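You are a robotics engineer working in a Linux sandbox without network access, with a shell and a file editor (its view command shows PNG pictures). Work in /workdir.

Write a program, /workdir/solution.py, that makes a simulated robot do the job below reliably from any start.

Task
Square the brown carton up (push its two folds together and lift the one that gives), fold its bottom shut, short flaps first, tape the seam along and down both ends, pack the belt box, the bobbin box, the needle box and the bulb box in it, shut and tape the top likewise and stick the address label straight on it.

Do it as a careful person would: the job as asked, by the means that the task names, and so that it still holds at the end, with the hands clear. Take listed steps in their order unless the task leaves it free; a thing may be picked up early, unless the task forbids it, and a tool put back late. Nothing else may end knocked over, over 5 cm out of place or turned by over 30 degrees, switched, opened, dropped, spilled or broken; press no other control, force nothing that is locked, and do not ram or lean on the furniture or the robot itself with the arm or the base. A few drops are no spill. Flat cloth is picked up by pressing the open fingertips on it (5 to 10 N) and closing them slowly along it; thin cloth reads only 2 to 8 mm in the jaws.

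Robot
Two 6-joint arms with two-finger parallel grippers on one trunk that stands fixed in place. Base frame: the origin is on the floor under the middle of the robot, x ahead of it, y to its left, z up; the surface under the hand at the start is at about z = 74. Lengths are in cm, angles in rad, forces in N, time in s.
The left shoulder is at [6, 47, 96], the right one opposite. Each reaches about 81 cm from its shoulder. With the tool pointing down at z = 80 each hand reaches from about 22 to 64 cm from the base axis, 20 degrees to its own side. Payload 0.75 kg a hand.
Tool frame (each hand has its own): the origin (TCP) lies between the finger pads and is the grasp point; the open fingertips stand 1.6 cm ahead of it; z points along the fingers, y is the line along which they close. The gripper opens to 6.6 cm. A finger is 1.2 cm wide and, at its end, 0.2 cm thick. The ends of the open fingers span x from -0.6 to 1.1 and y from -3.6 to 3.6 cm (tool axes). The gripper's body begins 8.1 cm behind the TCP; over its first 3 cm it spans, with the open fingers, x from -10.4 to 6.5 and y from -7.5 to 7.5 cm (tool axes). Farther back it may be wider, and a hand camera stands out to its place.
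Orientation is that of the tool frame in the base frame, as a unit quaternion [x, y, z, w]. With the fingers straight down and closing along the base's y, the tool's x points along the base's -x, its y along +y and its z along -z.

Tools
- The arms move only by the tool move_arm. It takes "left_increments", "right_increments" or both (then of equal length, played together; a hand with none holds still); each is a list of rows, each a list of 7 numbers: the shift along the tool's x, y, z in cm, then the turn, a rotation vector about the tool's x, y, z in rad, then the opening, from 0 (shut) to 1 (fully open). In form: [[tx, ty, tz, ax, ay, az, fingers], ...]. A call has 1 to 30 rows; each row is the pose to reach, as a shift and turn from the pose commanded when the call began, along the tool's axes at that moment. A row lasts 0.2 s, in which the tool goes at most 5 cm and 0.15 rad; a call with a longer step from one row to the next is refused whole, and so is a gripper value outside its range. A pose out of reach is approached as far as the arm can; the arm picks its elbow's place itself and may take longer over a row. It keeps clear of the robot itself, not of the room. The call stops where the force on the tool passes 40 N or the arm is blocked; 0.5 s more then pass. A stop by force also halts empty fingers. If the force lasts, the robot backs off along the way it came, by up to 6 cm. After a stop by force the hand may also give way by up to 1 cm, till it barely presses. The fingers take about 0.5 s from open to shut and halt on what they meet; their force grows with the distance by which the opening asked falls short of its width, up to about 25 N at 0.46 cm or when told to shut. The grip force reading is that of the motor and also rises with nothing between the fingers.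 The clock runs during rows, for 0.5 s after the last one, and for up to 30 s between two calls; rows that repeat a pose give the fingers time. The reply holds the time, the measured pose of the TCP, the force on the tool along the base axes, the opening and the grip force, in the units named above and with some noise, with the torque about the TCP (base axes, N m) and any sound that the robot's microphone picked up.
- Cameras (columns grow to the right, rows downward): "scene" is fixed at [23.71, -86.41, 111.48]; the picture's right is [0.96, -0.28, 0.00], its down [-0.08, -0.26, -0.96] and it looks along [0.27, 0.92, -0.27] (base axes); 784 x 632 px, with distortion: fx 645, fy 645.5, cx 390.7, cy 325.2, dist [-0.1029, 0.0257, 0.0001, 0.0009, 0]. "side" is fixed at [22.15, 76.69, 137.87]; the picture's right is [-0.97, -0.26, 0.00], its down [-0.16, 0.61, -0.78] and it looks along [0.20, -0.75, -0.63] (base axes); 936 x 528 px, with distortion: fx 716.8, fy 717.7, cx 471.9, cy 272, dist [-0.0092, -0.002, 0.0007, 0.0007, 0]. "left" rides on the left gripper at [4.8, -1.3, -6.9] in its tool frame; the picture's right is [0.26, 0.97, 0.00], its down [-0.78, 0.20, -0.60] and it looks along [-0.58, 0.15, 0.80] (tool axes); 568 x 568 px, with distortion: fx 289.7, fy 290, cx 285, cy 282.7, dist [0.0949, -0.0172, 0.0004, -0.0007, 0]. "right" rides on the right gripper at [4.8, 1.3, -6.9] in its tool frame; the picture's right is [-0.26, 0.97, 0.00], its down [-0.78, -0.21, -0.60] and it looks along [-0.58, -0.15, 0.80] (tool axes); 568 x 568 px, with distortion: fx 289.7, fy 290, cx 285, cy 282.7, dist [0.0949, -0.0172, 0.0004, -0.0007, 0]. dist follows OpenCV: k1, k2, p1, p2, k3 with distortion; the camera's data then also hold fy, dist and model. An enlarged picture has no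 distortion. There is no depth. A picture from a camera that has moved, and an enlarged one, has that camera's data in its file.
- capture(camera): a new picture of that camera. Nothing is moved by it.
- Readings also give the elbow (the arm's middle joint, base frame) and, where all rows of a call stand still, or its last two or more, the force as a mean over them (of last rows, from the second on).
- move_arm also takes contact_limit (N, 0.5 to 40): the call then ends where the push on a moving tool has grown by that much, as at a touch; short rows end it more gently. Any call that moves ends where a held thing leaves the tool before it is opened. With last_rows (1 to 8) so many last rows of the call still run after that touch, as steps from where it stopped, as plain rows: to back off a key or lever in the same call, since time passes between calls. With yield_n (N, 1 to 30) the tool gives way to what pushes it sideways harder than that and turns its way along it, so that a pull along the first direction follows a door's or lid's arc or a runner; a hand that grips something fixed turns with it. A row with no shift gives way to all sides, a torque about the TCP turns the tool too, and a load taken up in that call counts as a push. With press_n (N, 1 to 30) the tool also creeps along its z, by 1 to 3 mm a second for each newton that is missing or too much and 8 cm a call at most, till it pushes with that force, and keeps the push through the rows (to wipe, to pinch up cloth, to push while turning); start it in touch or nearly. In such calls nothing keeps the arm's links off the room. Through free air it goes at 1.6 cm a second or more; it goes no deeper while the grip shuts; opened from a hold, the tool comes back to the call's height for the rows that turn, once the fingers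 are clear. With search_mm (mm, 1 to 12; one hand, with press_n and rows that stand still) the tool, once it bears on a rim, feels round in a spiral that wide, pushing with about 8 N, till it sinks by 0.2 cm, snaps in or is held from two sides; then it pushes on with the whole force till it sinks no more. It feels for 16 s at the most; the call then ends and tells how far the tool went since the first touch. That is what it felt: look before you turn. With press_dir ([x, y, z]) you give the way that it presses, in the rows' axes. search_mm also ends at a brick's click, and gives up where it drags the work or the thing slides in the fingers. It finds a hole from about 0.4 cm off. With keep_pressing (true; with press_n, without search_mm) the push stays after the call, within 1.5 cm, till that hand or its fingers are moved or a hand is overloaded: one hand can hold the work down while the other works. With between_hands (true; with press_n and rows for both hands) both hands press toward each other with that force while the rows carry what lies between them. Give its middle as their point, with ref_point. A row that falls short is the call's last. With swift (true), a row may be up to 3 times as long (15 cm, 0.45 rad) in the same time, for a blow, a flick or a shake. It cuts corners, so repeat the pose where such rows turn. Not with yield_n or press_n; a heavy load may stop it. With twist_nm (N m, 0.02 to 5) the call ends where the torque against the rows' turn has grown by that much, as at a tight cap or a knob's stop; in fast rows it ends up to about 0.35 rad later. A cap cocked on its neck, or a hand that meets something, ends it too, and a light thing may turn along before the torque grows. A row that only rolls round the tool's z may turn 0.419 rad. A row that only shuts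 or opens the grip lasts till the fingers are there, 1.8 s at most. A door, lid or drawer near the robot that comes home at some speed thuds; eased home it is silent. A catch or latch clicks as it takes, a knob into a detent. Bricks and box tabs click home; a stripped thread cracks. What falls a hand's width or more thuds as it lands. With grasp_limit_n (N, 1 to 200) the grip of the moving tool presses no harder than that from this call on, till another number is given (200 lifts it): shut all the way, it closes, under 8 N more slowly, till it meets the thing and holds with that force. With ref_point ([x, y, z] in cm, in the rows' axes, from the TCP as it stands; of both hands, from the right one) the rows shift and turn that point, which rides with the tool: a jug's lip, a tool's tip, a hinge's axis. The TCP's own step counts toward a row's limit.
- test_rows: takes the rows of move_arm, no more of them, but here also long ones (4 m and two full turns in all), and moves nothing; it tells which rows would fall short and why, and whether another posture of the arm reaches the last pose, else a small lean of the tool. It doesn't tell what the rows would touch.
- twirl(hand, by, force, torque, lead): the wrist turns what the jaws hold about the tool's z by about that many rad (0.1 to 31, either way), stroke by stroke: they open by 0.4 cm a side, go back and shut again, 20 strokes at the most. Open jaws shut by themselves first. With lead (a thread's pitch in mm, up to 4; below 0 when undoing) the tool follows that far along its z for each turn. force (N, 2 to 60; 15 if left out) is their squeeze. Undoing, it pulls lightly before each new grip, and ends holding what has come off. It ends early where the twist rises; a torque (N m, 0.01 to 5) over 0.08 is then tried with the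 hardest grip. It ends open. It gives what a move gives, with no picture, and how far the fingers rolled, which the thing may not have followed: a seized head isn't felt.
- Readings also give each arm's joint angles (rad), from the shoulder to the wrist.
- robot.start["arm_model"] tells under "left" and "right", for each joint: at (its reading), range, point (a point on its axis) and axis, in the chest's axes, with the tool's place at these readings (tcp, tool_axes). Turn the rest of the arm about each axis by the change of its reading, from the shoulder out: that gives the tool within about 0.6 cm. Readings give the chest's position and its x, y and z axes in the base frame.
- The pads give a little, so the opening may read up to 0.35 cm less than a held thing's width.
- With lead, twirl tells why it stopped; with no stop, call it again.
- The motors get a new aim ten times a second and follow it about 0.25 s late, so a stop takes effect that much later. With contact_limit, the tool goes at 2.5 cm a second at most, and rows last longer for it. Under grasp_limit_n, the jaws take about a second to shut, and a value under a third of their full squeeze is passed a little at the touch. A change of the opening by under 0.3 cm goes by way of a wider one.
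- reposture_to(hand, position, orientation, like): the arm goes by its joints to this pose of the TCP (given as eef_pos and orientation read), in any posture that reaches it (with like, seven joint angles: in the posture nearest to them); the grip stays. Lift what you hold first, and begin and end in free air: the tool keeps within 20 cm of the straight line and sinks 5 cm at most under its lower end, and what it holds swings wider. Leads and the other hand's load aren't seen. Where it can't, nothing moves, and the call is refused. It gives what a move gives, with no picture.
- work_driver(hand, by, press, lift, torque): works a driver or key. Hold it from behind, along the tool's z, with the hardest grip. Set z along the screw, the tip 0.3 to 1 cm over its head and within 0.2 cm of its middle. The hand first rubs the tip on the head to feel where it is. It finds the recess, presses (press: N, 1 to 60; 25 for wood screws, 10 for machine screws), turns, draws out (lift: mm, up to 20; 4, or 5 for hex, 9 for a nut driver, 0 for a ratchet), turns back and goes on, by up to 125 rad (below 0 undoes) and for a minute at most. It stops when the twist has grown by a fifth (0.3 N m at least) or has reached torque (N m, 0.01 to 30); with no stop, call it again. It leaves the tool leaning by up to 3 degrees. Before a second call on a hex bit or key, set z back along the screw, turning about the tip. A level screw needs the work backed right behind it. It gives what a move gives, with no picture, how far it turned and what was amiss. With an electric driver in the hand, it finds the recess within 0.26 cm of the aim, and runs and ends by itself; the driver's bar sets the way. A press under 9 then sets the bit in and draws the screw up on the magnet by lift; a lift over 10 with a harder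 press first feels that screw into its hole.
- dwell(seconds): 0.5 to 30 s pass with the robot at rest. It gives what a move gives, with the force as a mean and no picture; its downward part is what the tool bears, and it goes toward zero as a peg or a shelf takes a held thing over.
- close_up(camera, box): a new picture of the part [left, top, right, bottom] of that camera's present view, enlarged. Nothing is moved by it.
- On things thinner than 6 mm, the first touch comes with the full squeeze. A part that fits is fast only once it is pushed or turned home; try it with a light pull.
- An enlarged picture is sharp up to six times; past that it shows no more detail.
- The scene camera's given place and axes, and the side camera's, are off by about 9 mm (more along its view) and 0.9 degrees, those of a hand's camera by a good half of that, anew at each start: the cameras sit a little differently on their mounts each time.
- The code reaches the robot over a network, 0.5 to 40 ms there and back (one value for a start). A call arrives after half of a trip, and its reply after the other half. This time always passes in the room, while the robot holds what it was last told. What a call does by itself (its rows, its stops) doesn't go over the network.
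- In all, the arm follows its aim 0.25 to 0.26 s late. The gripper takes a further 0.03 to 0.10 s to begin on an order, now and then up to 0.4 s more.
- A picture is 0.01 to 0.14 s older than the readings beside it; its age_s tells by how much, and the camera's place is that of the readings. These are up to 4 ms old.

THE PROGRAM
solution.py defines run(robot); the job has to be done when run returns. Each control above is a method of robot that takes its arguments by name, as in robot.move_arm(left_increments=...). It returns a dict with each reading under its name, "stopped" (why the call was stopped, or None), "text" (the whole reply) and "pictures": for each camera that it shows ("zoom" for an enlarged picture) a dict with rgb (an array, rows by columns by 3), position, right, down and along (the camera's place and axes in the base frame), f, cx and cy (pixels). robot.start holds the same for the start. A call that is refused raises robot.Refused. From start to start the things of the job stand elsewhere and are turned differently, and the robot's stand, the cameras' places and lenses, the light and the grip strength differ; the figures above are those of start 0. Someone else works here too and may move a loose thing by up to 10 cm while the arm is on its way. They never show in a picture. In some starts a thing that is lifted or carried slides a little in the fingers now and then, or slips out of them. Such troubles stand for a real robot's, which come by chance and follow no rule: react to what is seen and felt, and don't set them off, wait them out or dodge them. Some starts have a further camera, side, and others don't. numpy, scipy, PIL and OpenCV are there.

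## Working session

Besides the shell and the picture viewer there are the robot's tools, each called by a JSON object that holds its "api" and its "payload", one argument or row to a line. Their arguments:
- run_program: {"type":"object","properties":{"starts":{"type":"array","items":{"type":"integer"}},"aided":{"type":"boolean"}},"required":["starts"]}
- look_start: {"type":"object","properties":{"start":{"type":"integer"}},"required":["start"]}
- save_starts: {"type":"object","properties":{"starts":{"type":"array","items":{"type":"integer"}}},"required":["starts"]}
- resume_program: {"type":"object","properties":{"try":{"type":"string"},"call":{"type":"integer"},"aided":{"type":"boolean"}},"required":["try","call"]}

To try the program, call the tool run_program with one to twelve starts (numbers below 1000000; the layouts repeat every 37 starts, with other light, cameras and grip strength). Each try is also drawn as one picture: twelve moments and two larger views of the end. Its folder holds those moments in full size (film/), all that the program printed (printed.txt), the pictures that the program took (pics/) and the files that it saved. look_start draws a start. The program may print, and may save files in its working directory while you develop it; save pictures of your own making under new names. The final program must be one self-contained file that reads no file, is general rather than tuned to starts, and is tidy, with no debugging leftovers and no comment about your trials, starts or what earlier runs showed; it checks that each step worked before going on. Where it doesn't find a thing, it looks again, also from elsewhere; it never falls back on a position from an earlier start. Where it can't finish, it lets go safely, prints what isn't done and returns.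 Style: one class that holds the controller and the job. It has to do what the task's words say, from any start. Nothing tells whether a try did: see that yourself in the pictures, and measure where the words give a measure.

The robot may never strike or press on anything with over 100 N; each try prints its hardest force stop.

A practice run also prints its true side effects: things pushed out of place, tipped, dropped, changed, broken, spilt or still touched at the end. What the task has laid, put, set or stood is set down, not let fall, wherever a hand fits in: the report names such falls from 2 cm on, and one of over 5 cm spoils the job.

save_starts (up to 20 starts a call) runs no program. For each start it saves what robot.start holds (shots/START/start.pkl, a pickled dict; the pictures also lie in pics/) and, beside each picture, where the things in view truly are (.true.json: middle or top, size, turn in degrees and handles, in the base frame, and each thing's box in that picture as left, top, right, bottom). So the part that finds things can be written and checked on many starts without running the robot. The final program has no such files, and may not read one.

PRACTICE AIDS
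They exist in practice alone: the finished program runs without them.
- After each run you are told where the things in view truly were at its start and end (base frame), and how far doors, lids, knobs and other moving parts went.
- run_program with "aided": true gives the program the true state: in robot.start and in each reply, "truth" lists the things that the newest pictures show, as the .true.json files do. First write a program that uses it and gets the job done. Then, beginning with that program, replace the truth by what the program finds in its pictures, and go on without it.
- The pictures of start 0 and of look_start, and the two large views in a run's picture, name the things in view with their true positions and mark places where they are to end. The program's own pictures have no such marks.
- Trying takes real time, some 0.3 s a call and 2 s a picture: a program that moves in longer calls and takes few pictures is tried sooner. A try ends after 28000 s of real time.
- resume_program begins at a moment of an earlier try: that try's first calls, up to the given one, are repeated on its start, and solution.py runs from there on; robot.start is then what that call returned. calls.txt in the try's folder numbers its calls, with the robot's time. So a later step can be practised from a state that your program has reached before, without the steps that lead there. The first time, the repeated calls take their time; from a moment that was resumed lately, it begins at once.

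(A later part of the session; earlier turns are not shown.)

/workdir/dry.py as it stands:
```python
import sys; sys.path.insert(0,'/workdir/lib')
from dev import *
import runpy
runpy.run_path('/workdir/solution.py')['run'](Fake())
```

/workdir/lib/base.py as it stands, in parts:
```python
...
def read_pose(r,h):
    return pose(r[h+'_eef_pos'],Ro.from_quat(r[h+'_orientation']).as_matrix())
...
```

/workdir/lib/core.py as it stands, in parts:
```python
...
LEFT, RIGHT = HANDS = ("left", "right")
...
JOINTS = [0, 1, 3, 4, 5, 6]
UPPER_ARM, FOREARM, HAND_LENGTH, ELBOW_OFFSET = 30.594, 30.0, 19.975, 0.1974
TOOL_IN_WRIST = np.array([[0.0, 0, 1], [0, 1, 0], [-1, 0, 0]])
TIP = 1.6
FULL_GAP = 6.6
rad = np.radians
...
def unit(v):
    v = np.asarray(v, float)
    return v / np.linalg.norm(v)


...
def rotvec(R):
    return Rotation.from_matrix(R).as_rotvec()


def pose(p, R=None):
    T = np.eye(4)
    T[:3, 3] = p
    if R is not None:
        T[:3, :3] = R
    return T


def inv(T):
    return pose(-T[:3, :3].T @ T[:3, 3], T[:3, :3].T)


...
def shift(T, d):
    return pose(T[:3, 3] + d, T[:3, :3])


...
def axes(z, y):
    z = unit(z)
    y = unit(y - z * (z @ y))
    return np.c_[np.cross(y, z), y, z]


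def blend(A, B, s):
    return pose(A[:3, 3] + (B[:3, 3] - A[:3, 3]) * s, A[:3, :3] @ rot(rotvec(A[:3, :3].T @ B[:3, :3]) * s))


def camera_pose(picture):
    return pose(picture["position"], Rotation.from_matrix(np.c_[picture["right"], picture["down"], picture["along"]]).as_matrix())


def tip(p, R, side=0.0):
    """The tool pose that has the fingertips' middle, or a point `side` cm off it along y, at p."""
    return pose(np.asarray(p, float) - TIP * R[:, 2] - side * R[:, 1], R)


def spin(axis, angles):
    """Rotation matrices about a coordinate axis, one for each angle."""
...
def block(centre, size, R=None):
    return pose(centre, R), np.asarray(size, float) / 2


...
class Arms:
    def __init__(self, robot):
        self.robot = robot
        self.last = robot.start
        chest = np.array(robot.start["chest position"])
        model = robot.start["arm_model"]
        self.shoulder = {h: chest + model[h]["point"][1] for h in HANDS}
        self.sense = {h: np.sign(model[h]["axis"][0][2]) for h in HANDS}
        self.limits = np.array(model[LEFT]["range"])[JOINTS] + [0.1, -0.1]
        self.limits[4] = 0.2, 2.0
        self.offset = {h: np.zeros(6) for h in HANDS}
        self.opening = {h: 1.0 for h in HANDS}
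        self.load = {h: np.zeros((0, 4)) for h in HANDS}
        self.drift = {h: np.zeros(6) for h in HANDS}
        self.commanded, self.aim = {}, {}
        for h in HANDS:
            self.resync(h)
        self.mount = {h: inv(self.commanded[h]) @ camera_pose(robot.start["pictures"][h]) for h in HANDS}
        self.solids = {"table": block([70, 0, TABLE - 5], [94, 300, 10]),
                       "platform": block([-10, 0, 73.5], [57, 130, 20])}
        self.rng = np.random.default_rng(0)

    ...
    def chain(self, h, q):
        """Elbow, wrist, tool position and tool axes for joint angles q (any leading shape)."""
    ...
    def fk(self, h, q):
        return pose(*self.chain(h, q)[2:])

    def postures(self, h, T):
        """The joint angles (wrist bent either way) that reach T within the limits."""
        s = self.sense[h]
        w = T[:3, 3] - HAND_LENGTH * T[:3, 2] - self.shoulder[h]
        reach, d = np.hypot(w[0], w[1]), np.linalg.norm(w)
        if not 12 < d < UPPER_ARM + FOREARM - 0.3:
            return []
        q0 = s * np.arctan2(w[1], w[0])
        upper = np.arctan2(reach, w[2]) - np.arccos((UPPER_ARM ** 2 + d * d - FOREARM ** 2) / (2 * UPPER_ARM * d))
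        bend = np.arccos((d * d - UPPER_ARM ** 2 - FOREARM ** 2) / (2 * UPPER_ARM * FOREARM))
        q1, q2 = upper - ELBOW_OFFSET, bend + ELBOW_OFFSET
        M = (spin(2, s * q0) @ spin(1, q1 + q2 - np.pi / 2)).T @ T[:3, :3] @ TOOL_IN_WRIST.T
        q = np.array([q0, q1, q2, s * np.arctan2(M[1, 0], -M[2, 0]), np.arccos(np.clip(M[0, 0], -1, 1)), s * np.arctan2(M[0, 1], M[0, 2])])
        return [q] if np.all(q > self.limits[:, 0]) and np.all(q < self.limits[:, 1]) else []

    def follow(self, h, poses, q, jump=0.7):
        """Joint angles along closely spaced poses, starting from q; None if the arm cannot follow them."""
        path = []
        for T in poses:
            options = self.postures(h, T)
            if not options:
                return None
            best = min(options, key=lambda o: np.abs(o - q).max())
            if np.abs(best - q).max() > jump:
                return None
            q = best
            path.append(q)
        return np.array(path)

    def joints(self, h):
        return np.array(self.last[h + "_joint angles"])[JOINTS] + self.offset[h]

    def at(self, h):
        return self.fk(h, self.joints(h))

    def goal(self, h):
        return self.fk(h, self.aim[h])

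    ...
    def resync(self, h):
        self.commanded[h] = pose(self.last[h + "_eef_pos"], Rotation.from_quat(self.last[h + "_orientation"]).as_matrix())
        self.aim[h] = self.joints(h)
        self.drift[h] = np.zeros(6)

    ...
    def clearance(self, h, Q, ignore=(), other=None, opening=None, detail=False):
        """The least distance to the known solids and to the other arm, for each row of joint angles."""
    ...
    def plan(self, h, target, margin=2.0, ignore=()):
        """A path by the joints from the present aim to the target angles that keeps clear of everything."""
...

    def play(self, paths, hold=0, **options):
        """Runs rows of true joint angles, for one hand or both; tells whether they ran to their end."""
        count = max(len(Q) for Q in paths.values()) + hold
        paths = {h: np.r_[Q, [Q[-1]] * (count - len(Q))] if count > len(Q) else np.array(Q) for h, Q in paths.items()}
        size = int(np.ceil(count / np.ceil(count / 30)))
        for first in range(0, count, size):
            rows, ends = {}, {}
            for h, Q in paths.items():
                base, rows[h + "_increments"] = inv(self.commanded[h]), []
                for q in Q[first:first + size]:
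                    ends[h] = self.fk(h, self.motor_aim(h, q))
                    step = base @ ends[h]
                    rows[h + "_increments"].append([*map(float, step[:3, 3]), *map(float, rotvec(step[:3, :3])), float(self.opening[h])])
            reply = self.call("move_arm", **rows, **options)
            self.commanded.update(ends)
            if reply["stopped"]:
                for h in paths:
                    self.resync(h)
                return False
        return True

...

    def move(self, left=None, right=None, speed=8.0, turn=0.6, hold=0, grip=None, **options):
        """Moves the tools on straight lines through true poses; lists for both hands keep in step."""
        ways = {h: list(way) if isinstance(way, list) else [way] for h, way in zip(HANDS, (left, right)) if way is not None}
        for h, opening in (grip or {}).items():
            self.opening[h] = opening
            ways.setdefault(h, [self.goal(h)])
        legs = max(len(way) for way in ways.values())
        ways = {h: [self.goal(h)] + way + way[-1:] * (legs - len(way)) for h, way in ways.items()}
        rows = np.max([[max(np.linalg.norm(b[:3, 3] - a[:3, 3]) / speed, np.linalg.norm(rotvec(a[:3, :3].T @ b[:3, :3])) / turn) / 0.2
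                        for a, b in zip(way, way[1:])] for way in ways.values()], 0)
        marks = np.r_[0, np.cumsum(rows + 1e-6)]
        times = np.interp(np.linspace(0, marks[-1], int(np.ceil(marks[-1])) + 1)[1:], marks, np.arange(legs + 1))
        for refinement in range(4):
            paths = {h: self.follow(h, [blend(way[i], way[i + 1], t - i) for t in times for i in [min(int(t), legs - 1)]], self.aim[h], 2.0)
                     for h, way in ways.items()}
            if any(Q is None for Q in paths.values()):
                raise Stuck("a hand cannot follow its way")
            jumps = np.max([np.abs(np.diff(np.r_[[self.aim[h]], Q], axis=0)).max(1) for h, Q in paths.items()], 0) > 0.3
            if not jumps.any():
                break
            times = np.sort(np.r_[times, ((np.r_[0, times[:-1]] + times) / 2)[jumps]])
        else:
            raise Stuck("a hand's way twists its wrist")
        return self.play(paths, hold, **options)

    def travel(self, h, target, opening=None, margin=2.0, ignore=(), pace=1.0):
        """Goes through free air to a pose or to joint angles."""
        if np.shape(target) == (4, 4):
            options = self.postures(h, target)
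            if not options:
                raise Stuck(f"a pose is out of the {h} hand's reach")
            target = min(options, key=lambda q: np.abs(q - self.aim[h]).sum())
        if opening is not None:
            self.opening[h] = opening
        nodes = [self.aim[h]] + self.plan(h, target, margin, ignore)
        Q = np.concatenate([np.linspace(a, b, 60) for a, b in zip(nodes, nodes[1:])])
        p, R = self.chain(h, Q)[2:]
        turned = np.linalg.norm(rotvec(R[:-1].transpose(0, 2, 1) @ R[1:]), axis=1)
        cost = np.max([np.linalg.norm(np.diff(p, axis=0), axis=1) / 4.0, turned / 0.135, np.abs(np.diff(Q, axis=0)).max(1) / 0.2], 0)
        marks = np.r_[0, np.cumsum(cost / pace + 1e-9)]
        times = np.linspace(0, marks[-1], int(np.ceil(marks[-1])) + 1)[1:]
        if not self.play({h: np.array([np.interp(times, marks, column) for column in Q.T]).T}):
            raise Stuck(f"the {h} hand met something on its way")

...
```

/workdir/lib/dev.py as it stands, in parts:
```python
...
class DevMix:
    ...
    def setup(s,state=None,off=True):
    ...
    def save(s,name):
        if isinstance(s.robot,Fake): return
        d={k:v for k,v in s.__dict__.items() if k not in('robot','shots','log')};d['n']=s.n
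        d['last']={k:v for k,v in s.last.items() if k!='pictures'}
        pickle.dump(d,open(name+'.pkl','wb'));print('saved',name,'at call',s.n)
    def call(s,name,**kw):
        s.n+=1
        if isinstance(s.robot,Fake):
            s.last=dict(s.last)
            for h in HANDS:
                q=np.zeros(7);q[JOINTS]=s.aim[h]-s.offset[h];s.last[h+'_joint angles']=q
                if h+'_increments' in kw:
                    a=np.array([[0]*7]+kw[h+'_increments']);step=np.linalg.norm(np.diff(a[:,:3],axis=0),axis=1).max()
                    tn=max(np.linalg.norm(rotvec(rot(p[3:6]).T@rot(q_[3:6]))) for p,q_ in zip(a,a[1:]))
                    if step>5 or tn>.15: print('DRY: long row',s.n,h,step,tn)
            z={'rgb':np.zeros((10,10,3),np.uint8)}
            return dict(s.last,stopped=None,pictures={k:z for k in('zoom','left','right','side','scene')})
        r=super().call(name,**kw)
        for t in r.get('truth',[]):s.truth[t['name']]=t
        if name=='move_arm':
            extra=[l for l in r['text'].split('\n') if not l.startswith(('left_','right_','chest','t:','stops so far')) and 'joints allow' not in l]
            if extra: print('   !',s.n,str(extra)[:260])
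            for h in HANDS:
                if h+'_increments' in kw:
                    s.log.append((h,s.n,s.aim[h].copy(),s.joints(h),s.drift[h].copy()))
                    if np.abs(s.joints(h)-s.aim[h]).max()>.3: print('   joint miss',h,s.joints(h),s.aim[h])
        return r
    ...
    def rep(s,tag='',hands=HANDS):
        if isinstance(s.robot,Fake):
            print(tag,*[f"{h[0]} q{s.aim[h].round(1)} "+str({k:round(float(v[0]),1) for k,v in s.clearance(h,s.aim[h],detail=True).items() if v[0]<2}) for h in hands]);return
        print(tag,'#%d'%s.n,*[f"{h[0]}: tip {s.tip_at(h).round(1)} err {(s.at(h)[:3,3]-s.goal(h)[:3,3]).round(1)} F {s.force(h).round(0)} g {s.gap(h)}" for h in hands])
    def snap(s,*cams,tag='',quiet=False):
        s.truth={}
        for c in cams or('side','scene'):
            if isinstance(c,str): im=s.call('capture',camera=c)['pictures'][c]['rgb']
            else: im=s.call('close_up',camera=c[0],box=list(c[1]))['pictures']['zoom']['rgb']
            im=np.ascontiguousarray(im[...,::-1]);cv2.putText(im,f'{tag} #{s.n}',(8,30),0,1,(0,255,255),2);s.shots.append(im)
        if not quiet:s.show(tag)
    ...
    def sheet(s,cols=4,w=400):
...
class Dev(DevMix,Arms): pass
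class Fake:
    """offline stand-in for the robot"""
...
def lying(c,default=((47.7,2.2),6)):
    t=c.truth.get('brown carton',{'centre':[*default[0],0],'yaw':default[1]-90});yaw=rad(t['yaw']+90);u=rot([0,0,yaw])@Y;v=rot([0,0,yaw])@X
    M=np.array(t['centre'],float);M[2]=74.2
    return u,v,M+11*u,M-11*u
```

{"api": "resume_program", "payload": {
  "try": "024_start0",
  "call": 29,
  "aided": true
}}

```text
start 0: the program ran to its end; ended at 57 s after 14 calls; force stops 0; side effects: none; picture: runs/036_start0/film.png
truly, at the start (base frame, cm): brown carton middle [46.5, 1.4, 74.2], turned -87.0 degrees; belt box middle [52.2, 27.6, 75.9], turned -84.0 degrees; brown carton inside top [42.0, 1.1, 81.8], turned -87.0 degrees; bobbin box middle [43.8, 26.5, 75.8], turned -89.0 degrees; needle box middle [33.5, 30.6, 75.6], turned 2.0 degrees; bulb box middle [34.1, 22.1, 76.1], turned 7.0 degrees; address label middle [67.2, -27.2, 81.5], turned -101.0 degrees; brown carton back bottom flap middle [38.5, -14.1, 75.1], turned to 0.0 degrees (shut 90.0, open 0.0); brown carton right bottom flap middle [39.0, -17.6, 74.4], turned to -0.0 degrees (shut 90.0, open 0.0); brown carton back wall middle [47.3, -13.6, 75.1], turned to 178.0 degrees (shut 90.0, open 0.0); brown carton front bottom flap middle [37.6, 0.9, 74.2], turned to 0.0 degrees (shut 90.0, open 0.0); brown carton right wall middle [47.5, -17.1, 74.4], turned to 2.0 degrees (shut 90.0, open 0.0); brown carton left bottom flap middle [37.8, 4.4, 74.8], turned to 0.0 degrees (shut 90.0, open 0.0); order tray middle [42.3, 26.9, 74.6], turned -86.0 degrees; brown carton left wall middle [46.3, 4.9, 74.8], turned to 2.0 degrees (shut 90.0, open 0.0); brown carton back top flap middle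 [56.2, -13.1, 75.1], turned to 0.0 degrees (shut 90.0, open 0.0)
truly, at the end (base frame, cm): brown carton middle [43.1, 6.1, 74.2], turned -84.0 degrees; belt box middle [52.2, 28.2, 75.9], turned -83.0 degrees; brown carton inside top [38.7, 5.6, 81.8], turned -84.0 degrees; bobbin box middle [43.9, 28.0, 75.8], turned -92.0 degrees; needle box middle [33.4, 30.9, 75.6], turned 3.0 degrees; bulb box middle [34.1, 22.4, 76.1], turned 8.0 degrees; address label middle [67.2, -27.2, 81.5], turned -101.0 degrees; red tape gun middle [42.5, -38.8, 76.9], turned -12.0 degrees; brown carton left wall middle [42.6, 10.8, 78.5], turned to 32.2 degrees (shut 90.0, open 0.0); order tray middle [42.3, 27.4, 74.6], turned -85.0 degrees; brown carton left top flap middle [51.1, 11.6, 78.5], turned to 1.3 degrees (shut 90.0, open 0.0); brown carton right wall middle [44.9, -11.3, 78.2], turned to 32.2 degrees (shut 90.0, open 0.0); brown carton left bottom flap middle [34.2, 10.0, 78.5], turned to 0.1 degrees (shut 90.0, open 0.0); brown carton right top flap middle [53.3, -10.4, 78.3], turned to 0.9 degrees (shut 90.0, open 0.0); brown carton right bottom flap middle [36.4, -12.1, 78.2], turned to -0.0 degrees (shut 90.0, open 0.0); brown carton back wall middle [44.4, -6.5, 82.6], turned to 147.8 degrees (shut 90.0, open 0.0)
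truly, parts that move: brown carton back bottom flap turns from 90 (shut) to 0 (open) degrees: 0 at the start, 0 to 0 on the way, 0 at the end; brown carton right bottom flap turns from 90 (shut) to 0 (open) degrees: -0 at the start, -0 to -0 on the way, -0 at the end; brown carton back wall turns from 90 (shut) to 0 (open) degrees: 178 at the start, 95 to 178 on the way, 147.8 at the end; brown carton front bottom flap turns from 90 (shut) to 0 (open) degrees: 0 at the start, 0 to 0.1 on the way, 0.1 at the end; brown carton right wall turns from 90 (shut) to 0 (open) degrees: 2 at the start, 2 to 85 on the way, 32.2 at the end; brown carton left bottom flap turns from 90 (shut) to 0 (open) degrees: 0 at the start, 0 to 0.1 on the way, 0.1 at the end; brown carton left wall turns from 90 (shut) to 0 (open) degrees: 2 at the start, 2 to 85 on the way, 32.2 at the end; brown carton back top flap turns from 90 (shut) to 0 (open) degrees: 0 at the start, 0 to 0 on the way, 0 at the end
   T shifted carton[46.6, -9.6, 74.9]y-83.0t4 lw:79.9 rw:79.9
90 #32 l: tip [45.7  1.4 75.8] err [ 0.4 -0.2  0.4] F [ 2. -1.  4.] g 4.6 r: tip [ 48.2 -20.5  86.7] err [ 0.3 -0.3  0.2] F [-4. -3.  3.] g 4.6
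   T 90 carton[45.7, -9.1, 78.8]y-83.0t25 lw:53.2 rw:53.2
105 #34 l: tip [46.   2.  75.7] err [0.8 0.2 0.4] F [1. 2. 5.] g 4.6 r: tip [ 48.6 -19.2  85.4] err [ 1.  -1.9  0.2] F [ -6. -11.   5.] g 4.64
   T 105 carton[46.0, -8.3, 79.0]y-83.0t26 lw:52.7 rw:52.7
122 #36 l: tip [46.8  3.  75.7] err [1.6 0.9 0.5] F [2. 8. 8.] g 4.64 r: tip [ 49.6 -19.2  83. ] err [ 2.3 -4.4  0. ] F [ -7. -21.   8.] g 4.64
   T 122 carton[46.9, -7.8, 77.8]y-83.0t19 lw:61.7 rw:61.7
saved o122 at call 37
150 #38 l: tip [43.4 14.7 80.5] err [-0.1 -0.3 -0.6] F [ 7. -4. -8.] g 4.6 r: tip [ 46.8 -12.2  79.2] err [-0.  -0.4  0.2] F [-9. -7.  3.] g 4.6
   T 150 carton[43.2, 5.3, 74.9]y-83.0t4 ltf:1.3 lw:50.5 rw:50.5
165 #40 l: tip [43.  19.7 88.7] err [ 0.1 -0.3 -0.4] F [ 8. -4. -5.] g 4.6 r: tip [ 47.1 -11.3  76.9] err [ 0.3 -0.4  0.3] F [-8. -7.  5.] g 4.6
   T 165 carton[43.3, 6.0, 74.2]y-84.0t0 ltf:1.5 lw:53 rw:53
saved o165 at call 41
   T released carton[43.1, 6.1, 74.2]y-84.0t0 ltf:1.3 lw:32.2 rtf:0.9 rw:32.2 pe gun[42.5, -38.8, 76.9]y-12.0t0
saved rel at call 43
```

View /workdir/tmp/m.png

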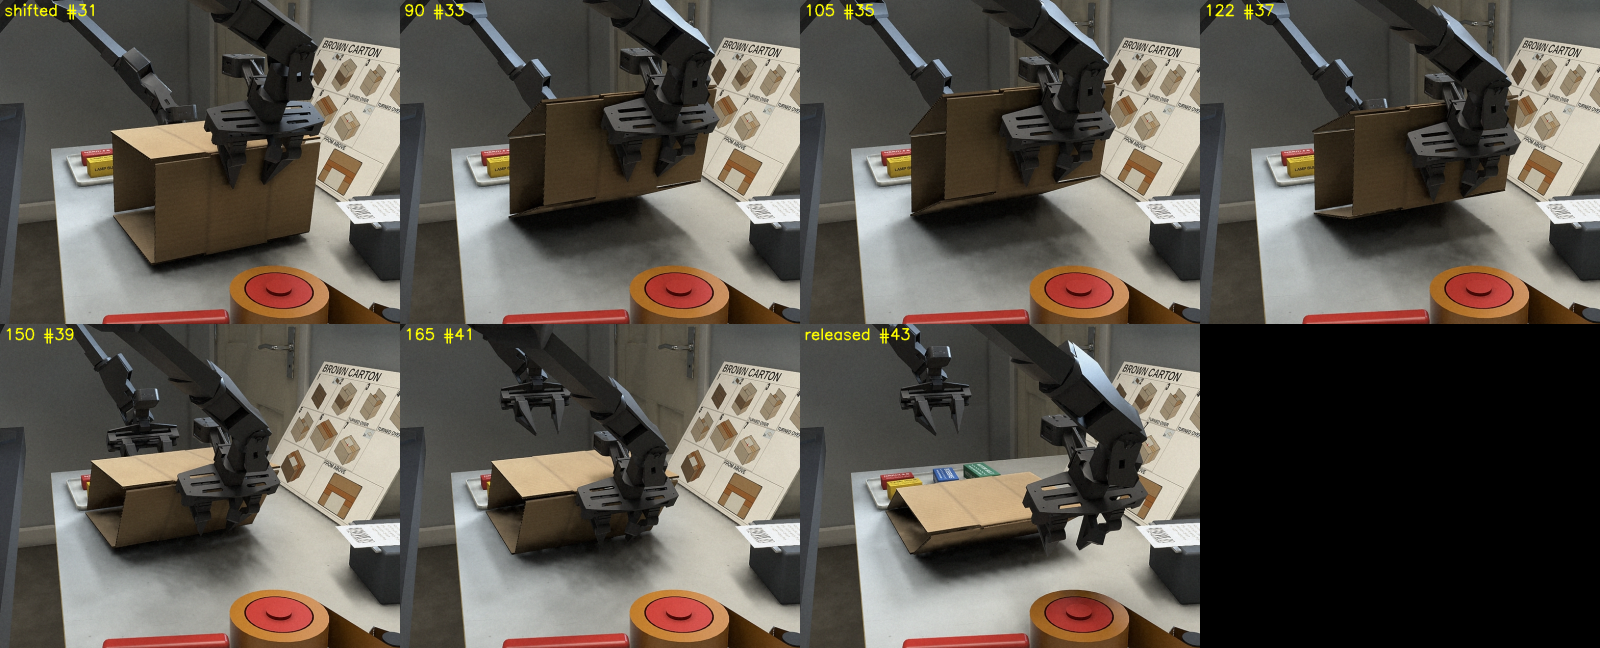

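```bash
cd /workdir
cat > solution.py <<'E'
import sys; sys.path.insert(0,'/workdir/lib')
from dev import *
def run(robot):
    c=Dev(robot).setup(off=False)
    c.solids['stuff']=block([55,0,80],[70,200,16]);c.solids['card']=block([80,0,90],[36,100,40])
    rng=np.random.default_rng(1);data=[]
    for k in range(40):
        big=k%4==0;paths={}
        for h in HANDS:
            for _ in range(3000):
                if big:
                    s=1 if h==LEFT else -1
                    z=unit(rng.normal(size=3)*.5+[.2,-.3*s,-1]);R=axes(z,rng.normal(size=3))
                    o=c.postures(h,pose([rng.uniform(28,55),s*rng.uniform(14,40),rng.uniform(93,106)],R))
                    if not o: continue
                    q=o[0]
                    if np.abs(q-c.aim[h]).max()>1.5: continue
                else:
                    q=c.aim[h]+rng.normal(size=6)*rng.choice([.01,.03,.08])
                    if not c.postures(h,c.fk(h,q)): continue
                if c.clearance(h,np.linspace(c.aim[h],q,12)).min()>2: break
            else: q=c.aim[h]
            A,B=c.fk(h,c.aim[h]),c.fk(h,q)
            paths[h]=(c.aim[h],q,int(max(np.abs(q-c.aim[h])@[55,55,50,20,20,0]/4,np.abs(q-c.aim[h]).sum()/.14,2))+1)
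        n=max(p[2] for p in paths.values())
        ok=c.play({h:np.linspace(a,b,n+1)[1:] for h,(a,b,_) in paths.items()})
        m={h:c.joints(h) for h in HANDS}
        if k%5==0: c.call('dwell',seconds=1.0)
        data.append({h:(paths[h][0],paths[h][1],m[h],c.joints(h),ok,n) for h in HANDS})
    pickle.dump(data,open('track.pkl','wb'))
E
python dry.py; rm -f track.pkl
```

```text
(no output)
```

{"api": "run_program", "payload": {
  "starts": [0,7]
}}

```text
start 0: the program ran to its end; ended at 108 s after 50 calls; force stops 0; side effects: none; picture: runs/037_start0/film.png
truly, at the start (base frame, cm): brown carton middle [46.5, 1.4, 74.2], turned -87.0 degrees; belt box middle [52.2, 27.6, 75.9], turned -84.0 degrees; brown carton inside top [42.0, 1.1, 81.8], turned -87.0 degrees; bobbin box middle [43.8, 26.5, 75.8], turned -89.0 degrees; needle box middle [33.5, 30.6, 75.6], turned 2.0 degrees; bulb box middle [34.1, 22.1, 76.1], turned 7.0 degrees; address label middle [67.2, -27.2, 81.5], turned -101.0 degrees; brown carton back bottom flap middle [38.5, -14.1, 75.1], turned to 0.0 degrees (shut 90.0, open 0.0); brown carton right bottom flap middle [39.0, -17.6, 74.4], turned to -0.0 degrees (shut 90.0, open 0.0); brown carton back wall middle [47.3, -13.6, 75.1], turned to 178.0 degrees (shut 90.0, open 0.0); brown carton front bottom flap middle [37.6, 0.9, 74.2], turned to 0.0 degrees (shut 90.0, open 0.0); brown carton right wall middle [47.5, -17.1, 74.4], turned to 2.0 degrees (shut 90.0, open 0.0); brown carton left bottom flap middle [37.8, 4.4, 74.8], turned to 0.0 degrees (shut 90.0, open 0.0); order tray middle [42.3, 26.9, 74.6], turned -86.0 degrees; brown carton left wall middle [46.3, 4.9, 74.8], turned to 2.0 degrees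 (shut 90.0, open 0.0); brown carton back top flap middle [56.2, -13.1, 75.1], turned to 0.0 degrees (shut 90.0, open 0.0)
truly, at the end (base frame, cm): brown carton middle [46.5, 1.4, 74.2], turned -87.0 degrees; belt box middle [52.2, 27.6, 75.9], turned -84.0 degrees; brown carton inside top [42.0, 1.1, 81.8], turned -87.0 degrees; bobbin box middle [43.8, 26.5, 75.8], turned -89.0 degrees; needle box middle [33.5, 30.6, 75.6], turned 2.0 degrees; bulb box middle [34.1, 22.1, 76.1], turned 7.0 degrees; address label middle [67.2, -27.2, 81.5], turned -101.0 degrees; brown carton back top flap middle [56.2, -13.1, 75.1], turned to 0.0 degrees (shut 90.0, open 0.0); brown carton right top flap middle [56.0, -16.6, 74.4], turned to -0.0 degrees (shut 90.0, open 0.0); brown carton back wall middle [47.3, -13.6, 75.1], turned to 178.0 degrees (shut 90.0, open 0.0); brown carton right wall middle [47.5, -17.1, 74.4], turned to 2.0 degrees (shut 90.0, open 0.0); brown carton back bottom flap middle [38.5, -14.1, 75.1], turned to 0.0 degrees (shut 90.0, open 0.0); brown carton right bottom flap middle [39.0, -17.6, 74.4], turned to -0.0 degrees (shut 90.0, open 0.0); label feeder middle [69.8, -27.7, 77.7], turned -101.0 degrees; brown carton front top flap middle [55.3, 1.9, 74.2], turned to 0.0 degrees (shut 90.0, open 0.0); brown carton left top flap middle [54.7, 5.3, 74.8], turned to 0.0 degrees (shut 90.0, open 0.0)
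truly, parts that move: brown carton back bottom flap turns from 90 (shut) to 0 (open) degrees: 0 at the start, 0 to 0 on the way, 0 at the end; brown carton right bottom flap turns from 90 (shut) to 0 (open) degrees: -0 at the start, -0 to -0 on the way, -0 at the end; brown carton back wall turns from 90 (shut) to 0 (open) degrees: 178 at the start, 178 to 178 on the way, 178 at the end; brown carton front bottom flap turns from 90 (shut) to 0 (open) degrees: 0 at the start, 0 to 0 on the way, 0 at the end; brown carton right wall turns from 90 (shut) to 0 (open) degrees: 2 at the start, 2 to 2 on the way, 2 at the end; brown carton left bottom flap turns from 90 (shut) to 0 (open) degrees: 0 at the start, 0 to 0 on the way, 0 at the end; brown carton left wall turns from 90 (shut) to 0 (open) degrees: 2 at the start, 2 to 2 on the way, 2 at the end; brown carton back top flap turns from 90 (shut) to 0 (open) degrees: 0 at the start, 0 to 0 on the way, 0 at the end

start 7: the program ran to its end; ended at 106 s after 50 calls; force stops 0; side effects: none; picture: runs/037_start7/film.png
truly, at the start (base frame, cm): brown carton middle [43.9, -7.6, 74.2], turned -75.0 degrees; belt box middle [53.8, 17.5, 75.9], turned -87.0 degrees; brown carton inside top [39.6, -8.7, 81.8], turned -75.0 degrees; bobbin box middle [45.3, 16.8, 75.8], turned -92.0 degrees; needle box middle [35.2, 21.3, 75.6], turned -1.0 degrees; bulb box middle [35.4, 12.8, 76.1], turned 4.0 degrees; address label middle [67.2, -35.8, 81.5], turned -83.0 degrees; brown carton front bottom flap middle [35.3, -9.8, 74.2], turned to 0.0 degrees (shut 90.0, open 0.0); brown carton left bottom flap middle [34.8, -6.3, 74.8], turned to 0.0 degrees (shut 90.0, open 0.0); brown carton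 back bottom flap middle [39.1, -24.3, 75.1], turned to 0.0 degrees (shut 90.0, open 0.0); brown carton left wall middle [43.0, -4.2, 74.8], turned to 2.0 degrees (shut 90.0, open 0.0); brown carton right bottom flap middle [40.3, -27.6, 74.4], turned to -0.0 degrees (shut 90.0, open 0.0); brown carton back wall middle [47.7, -22.1, 75.1], turned to 178.0 degrees (shut 90.0, open 0.0); brown carton left top flap middle [51.3, -2.0, 74.8], turned to 0.0 degrees (shut 90.0, open 0.0); brown carton front top flap middle [52.5, -5.3, 74.2], turned to 0.0 degrees (shut 90.0, open 0.0); brown carton back top flap middle [56.3, -19.9, 75.1], turned to 0.0 degrees (shut 90.0, open 0.0)
truly, at the end (base frame, cm): brown carton middle [43.9, -7.6, 74.2], turned -75.0 degrees; belt box middle [53.8, 17.5, 75.9], turned -87.0 degrees; brown carton inside top [39.6, -8.7, 81.8], turned -75.0 degrees; bobbin box middle [45.3, 16.8, 75.8], turned -92.0 degrees; needle box middle [35.2, 21.3, 75.6], turned -1.0 degrees; bulb box middle [35.4, 12.8, 76.1], turned 4.0 degrees; address label middle [67.2, -35.8, 81.5], turned -83.0 degrees; brown carton back top flap middle [56.3, -19.9, 75.1], turned to 0.0 degrees (shut 90.0, open 0.0); brown carton back wall middle [47.7, -22.1, 75.1], turned to 178.0 degrees (shut 90.0, open 0.0); brown carton front top flap middle [52.5, -5.3, 74.2], turned to 0.0 degrees (shut 90.0, open 0.0); brown carton left top flap middle [51.3, -2.0, 74.8], turned to 0.0 degrees (shut 90.0, open 0.0); brown carton left wall middle [43.0, -4.2, 74.8], turned to 2.0 degrees (shut 90.0, open 0.0); brown carton back bottom flap middle [39.1, -24.3, 75.1], turned to 0.0 degrees (shut 90.0, open 0.0); brown carton right bottom flap middle [40.3, -27.6, 74.4],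 turned to -0.0 degrees (shut 90.0, open 0.0); brown carton front bottom flap middle [35.3, -9.8, 74.2], turned to 0.0 degrees (shut 90.0, open 0.0); brown carton left bottom flap middle [34.8, -6.3, 74.8], turned to 0.0 degrees (shut 90.0, open 0.0)
truly, parts that move: brown carton front bottom flap turns from 90 (shut) to 0 (open) degrees: 0 at the start, 0 to 0 on the way, 0 at the end; brown carton left bottom flap turns from 90 (shut) to 0 (open) degrees: 0 at the start, 0 to 0 on the way, 0 at the end; brown carton back bottom flap turns from 90 (shut) to 0 (open) degrees: 0 at the start, 0 to 0 on the way, 0 at the end; brown carton left wall turns from 90 (shut) to 0 (open) degrees: 2 at the start, 2 to 2 on the way, 2 at the end; brown carton right bottom flap turns from 90 (shut) to 0 (open) degrees: -0 at the start, -0 to -0 on the way, -0 at the end; brown carton back wall turns from 90 (shut) to 0 (open) degrees: 178 at the start, 178 to 178 on the way, 178 at the end; brown carton left top flap turns from 90 (shut) to 0 (open) degrees: 0 at the start, 0 to 0 on the way, 0 at the end; brown carton front top flap turns from 90 (shut) to 0 (open) degrees: 0 at the start, 0 to 0 on the way, 0 at the end
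```

```bash
cd /workdir; cat > an5.py <<'E'
import sys; sys.path.insert(0,'/workdir/lib')
from dev import *
c=Dev(Fake())
for st in (0,7):
  D=pickle.load(open(f'runs/037_start{st}/track.pkl','rb'))
  for h in HANDS:
    a,b,m,m2=[np.array([d[h][i] for d in D]) for i in range(4)]
    e=(m-b)*1000;dq=b-a
    print(st,h,'dwell change',np.abs(m2-m).max(0).round(4)*1000)
    el,wr,p,R=c.chain(h,b);S=c.shoulder[h]
    r=lambda P:np.linalg.norm((P-S)[:,:2],axis=1)
    g=[np.zeros(len(b)),r(wr)/50,(r(wr)-r(el))/30,np.cos(b[:,1]+b[:,2]-np.pi/2)*np.sin(b[:,4])*np.sin(b[:,3]),np.hypot(R[:,0,2],R[:,1,2]),np.zeros(len(b))]
    for j in range(6):
        k=np.abs(dq[:,j])>.035
        A=np.c_[np.sign(dq[:,j]),np.ones(len(b)),g[j],g[j]*np.sign(dq[:,j])];x=np.linalg.lstsq(A[k],e[k,j],rcond=None)[0]
        print('  j',j,k.sum(),x.round(1),'res',(e[k,j]-A[k]@x).std().round(1),' up',e[k&(dq[:,j]>0),j].mean().round(1),e[k&(dq[:,j]>0),j].std().round(1),'dn',e[k&(dq[:,j]<0),j].mean().round(1),e[k&(dq[:,j]<0),j].std().round(1))
D=pickle.load(open(f'runs/037_start0/track.pkl','rb'))
for d in D[:16]: a,b,m=d['right'][:3];print(((b-a)*1000).round(0),((m-b)*1000).round(0))
E
python an5.py
```

```text
0 left dwell change [0. 3. 4. 2. 2. 3.]
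  j 0 19 [-4.7 -0.5  0.   0. ] res 3.0  up -5.2 3.7 dn 4.1 2.5
  j 1 21 [ -1.5  -7.2  16.2 -13.4] res 3.4  up -6.5 2.0 dn 13.4 5.2
  j 2 19 [-18.3  10.8 -10.6   9.5] res 2.2  up -8.4 1.9 dn 10.4 3.2
  j 3 18 [-5.2  2.4 14.8  5.6] res 5.3  up 3.7 7.0 dn 6.8 6.7
  j 4 19 [ 0.2 -1.5  7.6 -6. ] res 2.1  up -0.8 1.3 dn 4.7 3.9
  j 5 19 [-4.3 -3.   0.   0. ] res 7.1  up -7.3 4.6 dn 1.3 8.7
0 right dwell change [2. 2. 2. 2. 2. 2.]
  j 0 22 [-3.5 -0.8  0.   0. ] res 2.8  up -4.3 2.7 dn 2.7 3.0
  j 1 20 [  1.4  -5.5  10.9 -14.8] res 3.0  up -7.4 3.2 dn 11.7 4.2
  j 2 20 [-15.  -11.5  17.2   8.9] res 4.1  up -4.0 4.7 dn 11.4 4.2
  j 3 21 [-4.4  9.8 11.  -1.3] res 6.1  up 3.6 8.5 dn 10.0 6.3
  j 4 22 [ 0.6 -5.4  9.4 -5.4] res 3.3  up -2.3 2.1 dn 3.3 5.0
  j 5 19 [-7.  -2.5  0.   0. ] res 8.0  up -9.5 9.1 dn 4.5 6.7
7 left dwell change [2. 2. 2. 2. 2. 2.]
  j 0 19 [-4.8 -3.8  0.   0. ] res 2.3  up -8.6 2.8 dn 1.1 2.0
  j 1 21 [ -5.1 -14.1  27.2  -8.5] res 4.5  up -4.5 3.8 dn 13.9 6.4
  j 2 20 [ -5.7  22.6 -21.6  -4. ] res 3.8  up -6.7 4.4 dn 11.9 4.1
  j 3 18 [-5.4 10.7  9.7  6.1] res 5.2  up 10.3 5.4 dn 15.8 6.2
  j 4 19 [  0.5  -1.    1.9 -10.4] res 3.3  up -3.1 3.3 dn 4.3 4.5
  j 5 19 [-4.6 -7.5  0.   0. ] res 3.9  up -12.1 2.9 dn -3.0 4.6
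7 right dwell change [2. 4. 2. 4. 3. 3.]
  j 0 22 [-3.9  0.4  0.   0. ] res 2.5  up -3.5 2.1 dn 4.3 2.8
  j 1 19 [  1.2 -10.3  19.5 -15. ] res 2.9  up -5.2 3.5 dn 13.3 4.8
  j 2 20 [-27.9  20.  -17.4  20.3] res 3.8  up -5.4 4.3 dn 12.4 3.3
  j 3 21 [-4.3  7.9  8.5  1.7] res 4.3  up 1.6 6.8 dn 9.9 4.5
  j 4 22 [-0.8 -4.8  8.1 -2.2] res 4.6  up -1.9 4.9 dn 2.5 4.9
  j 5 19 [-8.  -0.1  0.   0. ] res 5.8  up -8.2 6.7 dn 7.9 4.6
[-901. -181.  529.  464. -327.  987.] [  1.  17.   2.  17.  -3. -22.]
[-9. -1.  1.  0. -5.  6.] [  4.  16.   3.  17.   1. -17.]
[  73.   -2. -100.  -25.    4.   22.] [ -9.  14.  17.  20.  -4. -13.]
[ 20.  98. -24. -65.  60.  20.] [ -8.  -7.  17.  18.  -5. -19.]
[ 873. -242.  196. -855.  -54. -694.] [-1.  8. -8.  6. -2. 10.]
[-10. -29.   0. -34. -33.  44.] [ 7.  9. -6.  5.  2. -1.]
[ 49. -35.   5. -64.  -0.  27.] [-5.  8. -2.  6. -4. -4.]
[ 25. -17. -35.  19.  40.  15.] [-2.  6. 15. -2. -2.  5.]
[-155.  149.  -52.  568. -134. -896.] [  6. -12.  13.  -4.  -3.   9.]
[-162.   34.   21. -113.   62.  -56.] [  4. -11.  -1.   8.  -3.   4.]
[-46.  19. -11.  10. -10.  -2.] [ 1. -9.  6.  9.  2. -6.]
[ -2.  -9.   6. -18. -10.   0.] [ 4.  2. -2.  7.  0. -5.]
[ 200.  270. -510. -879.  386. -391.] [-5. -9.  9. 10. -4.  6.]
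[ 12.  26. -10.  25. -32.  17.] [-6. -6. -2.  6.  4. -9.]
[  57.  -98.   37.   60.  170. -134.] [-3. 12. -1.  3. -1.  8.]
[ 5.  1. 15. -0. 10. -9.] [-5. 11. -3.  6. -4.  7.]
```

```bash
cd /workdir; python - <<'E'
s=open('lib/core.py').read()
s=s.replace('''TIP = 1.6
''','''JOINT_FRICTION = np.array([4.0, 9.5, 8.5, 3.0, 3.0, 6.0]) / 1000
JOINT_SAG = np.array([0.0, 3.5, 2.8, 7.0, 0.7, -2.5]) / 1000
TIP = 1.6
''')
s=s.replace('''        self.drift = {h: np.zeros(6) for h in HANDS}
        self.commanded, self.aim = {}, {}''','''        self.commanded, self.aim, self.drift, self.bias = {}, {}, {}, {}''')
old=s[s.index("    def postures(self"):s.index("    def follow(")]
new='''    def ik(self, h, T):
        """The joint angles that put the tool at T, with the wrist bent forward; None if T is too far or too near."""
        s = self.sense[h]
        w = T[:3, 3] - HAND_LENGTH * T[:3, 2] - self.shoulder[h]
        reach, d = np.hypot(w[0], w[1]), np.linalg.norm(w)
        if not 12 < d < UPPER_ARM + FOREARM - 0.3:
            return None
        q0 = s * np.arctan2(w[1], w[0])
        upper = np.arctan2(reach, w[2]) - np.arccos((UPPER_ARM ** 2 + d * d - FOREARM ** 2) / (2 * UPPER_ARM * d))
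        bend = np.arccos((d * d - UPPER_ARM ** 2 - FOREARM ** 2) / (2 * UPPER_ARM * FOREARM))
        q1, q2 = upper - ELBOW_OFFSET, bend + ELBOW_OFFSET
        M = (spin(2, s * q0) @ spin(1, q1 + q2 - np.pi / 2)).T @ T[:3, :3] @ TOOL_IN_WRIST.T
        return np.array([q0, q1, q2, s * np.arctan2(M[1, 0], -M[2, 0]), np.arccos(np.clip(M[0, 0], -1, 1)), s * np.arctan2(M[0, 1], M[0, 2])])

    def postures(self, h, T):
        q = self.ik(h, T)
        return [q] if q is not None and np.all(q > self.limits[:, 0]) and np.all(q < self.limits[:, 1]) else []

'''
s=s.replace(old,new)
old=s[s.index("    def joints(self"):s.index("    def at(self")]
new='''    def read_pose(self, h):
        return pose(self.last[h + "_eef_pos"], Rotation.from_quat(self.last[h + "_orientation"]).as_matrix())

    def joints(self, h):
        coarse, fine = np.array(self.last[h + "_joint angles"])[JOINTS], self.ik(h, self.read_pose(h))
        return (fine if fine is not None and np.abs(fine - coarse).max() < 0.03 else coarse) + self.offset[h]

'''
s=s.replace(old,new)
s=s.replace('''        self.commanded[h] = pose(self.last[h + "_eef_pos"], Rotation.from_quat(self.last[h + "_orientation"]).as_matrix())
        self.aim[h] = self.joints(h)
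        self.drift[h] = np.zeros(6)''','''        self.commanded[h], self.aim[h] = self.read_pose(h), self.joints(h)
        self.drift[h], self.bias[h] = np.zeros(6), np.zeros(6)''')
old=s[s.index("    def play(self"):s.index("    def move(self")]
new='''    def motor_pose(self, h, q):
        """The pose to command so that the soft, rubbing joints come to the true angles q."""
        self.drift[h] = np.clip(self.drift[h] + (q - self.aim[h]) / 0.002, -1, 1)
        self.aim[h] = q
        return self.fk(h, q - self.offset[h] + JOINT_FRICTION * self.drift[h] - JOINT_SAG + self.bias[h])

    def play(self, paths, hold=0, **options):
        """Runs rows of true joint angles, for one hand or both; tells whether they ran to their end."""
        rows = [{h: self.commanded[h] for h in paths}]
        for i in range(max(len(Q) for Q in paths.values()) + hold):
            before, after = rows[-1], {h: self.motor_pose(h, Q[min(i, len(Q) - 1)]) for h, Q in paths.items()}
            parts = int(max(span(before[h], after[h], 4.9, 0.147) for h in paths)) + 1
            rows += [{h: blend(before[h], after[h], (k + 1) / parts) for h in paths} for k in range(parts)]
        for chunk in np.array_split(rows[1:], np.ceil((len(rows) - 1) / 30)):
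            steps = {h: [inv(self.commanded[h]) @ row[h] for row in chunk] for h in paths}
            reply = self.call("move_arm", **options, **{
                h + "_increments": [[*map(float, S[:3, 3]), *map(float, rotvec(S[:3, :3])), float(self.opening[h])] for S in steps[h]]
                for h in paths})
            self.commanded.update(chunk[-1])
            if reply["stopped"]:
                for h in paths:
                    self.resync(h)
                return False
        return True

    def settle(self, *hands, within=0.15):
        """Takes out what is left of the tracking error of hands that stand in free air."""
        for attempt in range(3):
            astray = [h for h in hands if span(self.at(h), self.goal(h), within, 0.02) > 1]
            if not astray:
                return
            for h in astray:
                error = np.clip(self.aim[h] - self.joints(h), -0.04, 0.04)
                moves = np.abs(error) > 0.0015
                self.bias[h] = self.bias[h] + error * moves * np.where(error * self.drift[h] < 0, 0.5, 1.0)
                self.drift[h] = np.where(moves, np.sign(error), self.drift[h])
            self.play({h: [self.aim[h]] for h in astray})

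'''
s=s.replace(old,new)
s=s.replace('''def camera_pose(''','''def span(A, B, distance, angle):
    """How far two poses are apart, in units of a distance or an angle, whichever is more."""
    return max(np.linalg.norm(B[:3, 3] - A[:3, 3]) / distance, np.linalg.norm(rotvec(A[:3, :3].T @ B[:3, :3])) / angle)


def camera_pose(''')
s=s.replace('''[[max(np.linalg.norm(b[:3, 3] - a[:3, 3]) / speed, np.linalg.norm(rotvec(a[:3, :3].T @ b[:3, :3])) / turn) / 0.2
                        for a, b in zip(way, way[1:])] for way in ways.values()]''','''[[span(a, b, speed, turn) / 0.2 for a, b in zip(way, way[1:])] for way in ways.values()]''')
s=s.replace('''        nodes = [self.aim[h]] + self.plan(h, target, margin, ignore)
''','''        nodes = [self.aim[h]] + self.plan(h, target, margin, ignore)
        self.bias[h] = self.bias[h] * 0.5
''')
open('lib/core.py','w').write(s)
s=open('lib/dev.py').read()
s=s.replace("q=np.zeros(7);q[JOINTS]=s.aim[h]-s.offset[h];s.last[h+'_joint angles']=q","q=np.zeros(7);q[JOINTS]=s.aim[h]-s.offset[h];s.last[h+'_joint angles']=q;T=s.fk(h,q[JOINTS]);s.last[h+'_eef_pos']=T[:3,3];s.last[h+'_orientation']=Rotation.from_matrix(T[:3,:3]).as_quat()")
open('lib/dev.py','w').write(s)
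E
python - <<'E'
import sys; sys.path.insert(0,'/workdir/lib')
from dev import *
for st in range(0,8):
    c=Arms(Fake(st))
    print(st,[((c.ik(h,c.read_pose(h))-np.array(c.last[h+'_joint angles'])[JOINTS])*1000).round(0) for h in HANDS],c.last['chest position'],c.last['left_orientation'])
E
cat > solution.py <<'E'
import sys; sys.path.insert(0,'/workdir/lib')
from dev import *
SC=('scene',(160,160,620,540));SD=('side',(300,100,700,400))
def run(robot):
    c=Dev(robot).setup('024_start0/u80')
    try: job(c)
    finally: c.sheet(4,400)
def job(c):
    u,v,A,B=lying(c)
    RRf=lambda a:axes(-Z*np.cos(a)+u*np.sin(a),-v);RLf=lambda a:axes(-Z*np.cos(a)-u*np.sin(a),v)
    wall=lambda O,th,r,out:O+r*(-u*np.cos(rad(th))+Z*np.sin(rad(th)))+out*(u*np.sin(rad(th))+Z*np.cos(rad(th)))
    d=-u*10-v*2;B=B+d
    c.move(left=shift(c.goal(LEFT),d),right=shift(c.goal(RIGHT),d),speed=7)
    c.move(right=[tip(wall(B,th,15,0)-Z*1.5,RRf(.45)) for th in (60,45,30)]+[tip(wall(B,30,15,0)-Z*1.5-u*3,RRf(.45))],hold=2);c.snap(SC,tag='rest')
    u,v,A,B=lying(c,((46.7,-8),6));th0=c.truth.get('brown carton right wall',{'now':32})['now']
    def fork(th,press=0,back=0):
        p=rad(np.interp(th,[30,90,165],[30,45,65]));z=u*np.cos(p)-Z*np.sin(p);R=axes(z,-np.cross(v,z)*S);w=2.0
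        b=2*w*np.cos(p)/np.sin(rad(th));b=min(b,np.interp(th,[30,90,120],[4.5,3,2]))
        return tip(wall(B,th,15.2-b-press,0)-z*back,R,-np.sign(R[2,1])*w)
    for S in (1,-1):
        if all(c.postures(RIGHT,fork(t)) for t in (30,90,165)):break
    c.move(right=shift(c.goal(RIGHT),Z*8-u*2))
    c.travel(RIGHT,shift(fork(th0),-u*6.5+Z*1.5),opening=.6);c.settle(RIGHT);c.rep('pre',[RIGHT]);c.save('pre')
    c.move(right=[shift(fork(th0),-u*4),fork(th0)],left=tip(A-u*.3+Z*.3,RLf(.8)),speed=4,hold=1);c.rep('in');c.snap(SC,tag='in')
    for ths,pr in (((45,60),0),((75,90),.6)):
        c.move(right=[fork(t,pr) for t in ths],speed=5,hold=1);c.rep(ths);c.snap(SC,tag=str(ths))
    c.move(left=[shift(c.goal(LEFT),u*5+Z),shift(c.goal(LEFT),u*18+Z*15)],speed=12);c.snap(SC,tag='alone');c.save('alone')
    for ths in ((105,120,135),(150,165)):
        c.move(right=[fork(t,.6) for t in ths],speed=5,hold=1);c.rep(ths,[RIGHT]);c.snap(SC,tag=str(ths))
    c.move(right=[fork(t,-.3) for t in (150,135,120,105,90,75)]+[fork(70,-1,4)],speed=7,hold=3);c.snap(SC,tag='released');c.save('rel')
E
python dry.py
```

```text
0 [array([-0., -2.,  3., -0., -2.,  1.]), array([ 1., -1.,  2., -2., -0., -0.])] [0.01, -0.01, 96.01] [0.002, 1.0, 0.007, -0.008]
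1 [array([ 0., -0., -0., -2.,  1.,  1.]), array([-0., -1.,  1., -1., -0.,  0.])] [0.01, 0.01, 96.0] [0.001, 1.0, 0.01, -0.006]
2 [array([ 0., -2.,  2., -1.,  2.,  2.]), array([ 2., -1.,  1., -0., -1.,  1.])] [-0.0, -0.0, 95.98] [0.002, 1.0, 0.009, -0.008]
3 [array([-1., -2.,  2.,  2., -2.,  1.]), array([-0.,  1., -3., -2.,  2.,  1.])] [-0.01, -0.02, 95.99] [0.0, 1.0, 0.004, -0.01]
4 [array([ 0.,  0.,  0., -2., -0.,  1.]), array([ 0., -1.,  2., -1.,  1., -1.])] [-0.02, 0.01, 95.99] [0.002, 1.0, 0.009, -0.007]
5 [array([-0., -2.,  3.,  0., -1., -1.]), array([-1., -4.,  4., -1., -2.,  2.])] [-0.0, -0.0, 96.01] [0.002, 1.0, 0.007, -0.008]
6 [array([-2., -1.,  1.,  1., -0., -2.]), array([ 1.,  0., -1., -1.,  1., -0.])] [-0.01, -0.01, 95.97] [0.001, 1.0, 0.004, -0.01]
7 [array([-0., -2.,  2., -0.,  0.,  1.]), array([-0., -2.,  1., -1.,  1.,  1.])] [-0.0, -0.01, 95.99] [0.002, 1.0, 0.009, -0.005]
pre r q[-0.1  0.7  1.6  1.   1.3  2.4] {}
in l q[ 0.7  0.9  1.5  1.3  0.6 -1.9] {'table': 0.1} r q[0.  0.7 1.7 1.1 1.2 2.4] {}
(45, 60) l q[ 0.7  0.9  1.5  1.3  0.6 -1.9] {'table': 0.1} r q[0.1 0.6 1.7 1.1 1.1 2.6] {}
(75, 90) l q[ 0.7  0.9  1.5  1.3  0.6 -1.9] {'table': 0.1} r q[0.3 0.5 1.6 0.9 1.  2.8] {}Traceback (most recent call last):
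  File "/workdir/dry.py", line 4, in <module>
    runpy.run_path('/workdir/solution.py')['run'](Fake())
    ~~~~~~~~~~~~~~~~~~~~~~~~~~~~~~~~~~~~~~~~~~~~~^^^^^^^^
  File "/workdir/solution.py", line 6, in run
    try: job(c)
         ~~~^^^
  File "/workdir/solution.py", line 29, in job
    c.move(right=[fork(t,.6) for t in ths],speed=5,hold=1);c.rep(ths,[RIGHT]);c.snap(SC,tag=str(ths))
    ~~~~~~^^^^^^^^^^^^^^^^^^^^^^^^^^^^^^^^^^^^^^^^^^^^^^^^
  File "/workdir/lib/core.py", line 342, in move
    raise Stuck("a hand cannot follow its way")
core.Stuck: a hand cannot follow its way
```

```bash
cd /workdir; sed -i 's/for S in (1,-1):/for S in (-1,):/' solution.py; python dry.py
```

```text
pre r q[-0.1  0.7  1.6  1.   1.3 -0.8] {}
in l q[ 0.7  0.9  1.5  1.3  0.6 -1.9] {'table': 0.1} r q[ 0.   0.7  1.7  1.1  1.2 -0.8] {}
(45, 60) l q[ 0.7  0.9  1.5  1.3  0.6 -1.9] {'table': 0.1} r q[ 0.1  0.6  1.7  1.1  1.1 -0.6] {}
(75, 90) l q[ 0.7  0.9  1.5  1.3  0.6 -1.9] {'table': 0.1} r q[ 0.3  0.5  1.6  0.9  1.  -0.3] {}
(105, 120, 135) r q[0.6 0.7 1.4 0.7 0.9 0.1] {}
(150, 165) r q[0.7 0.8 1.2 0.5 0.9 0.3] {}
```

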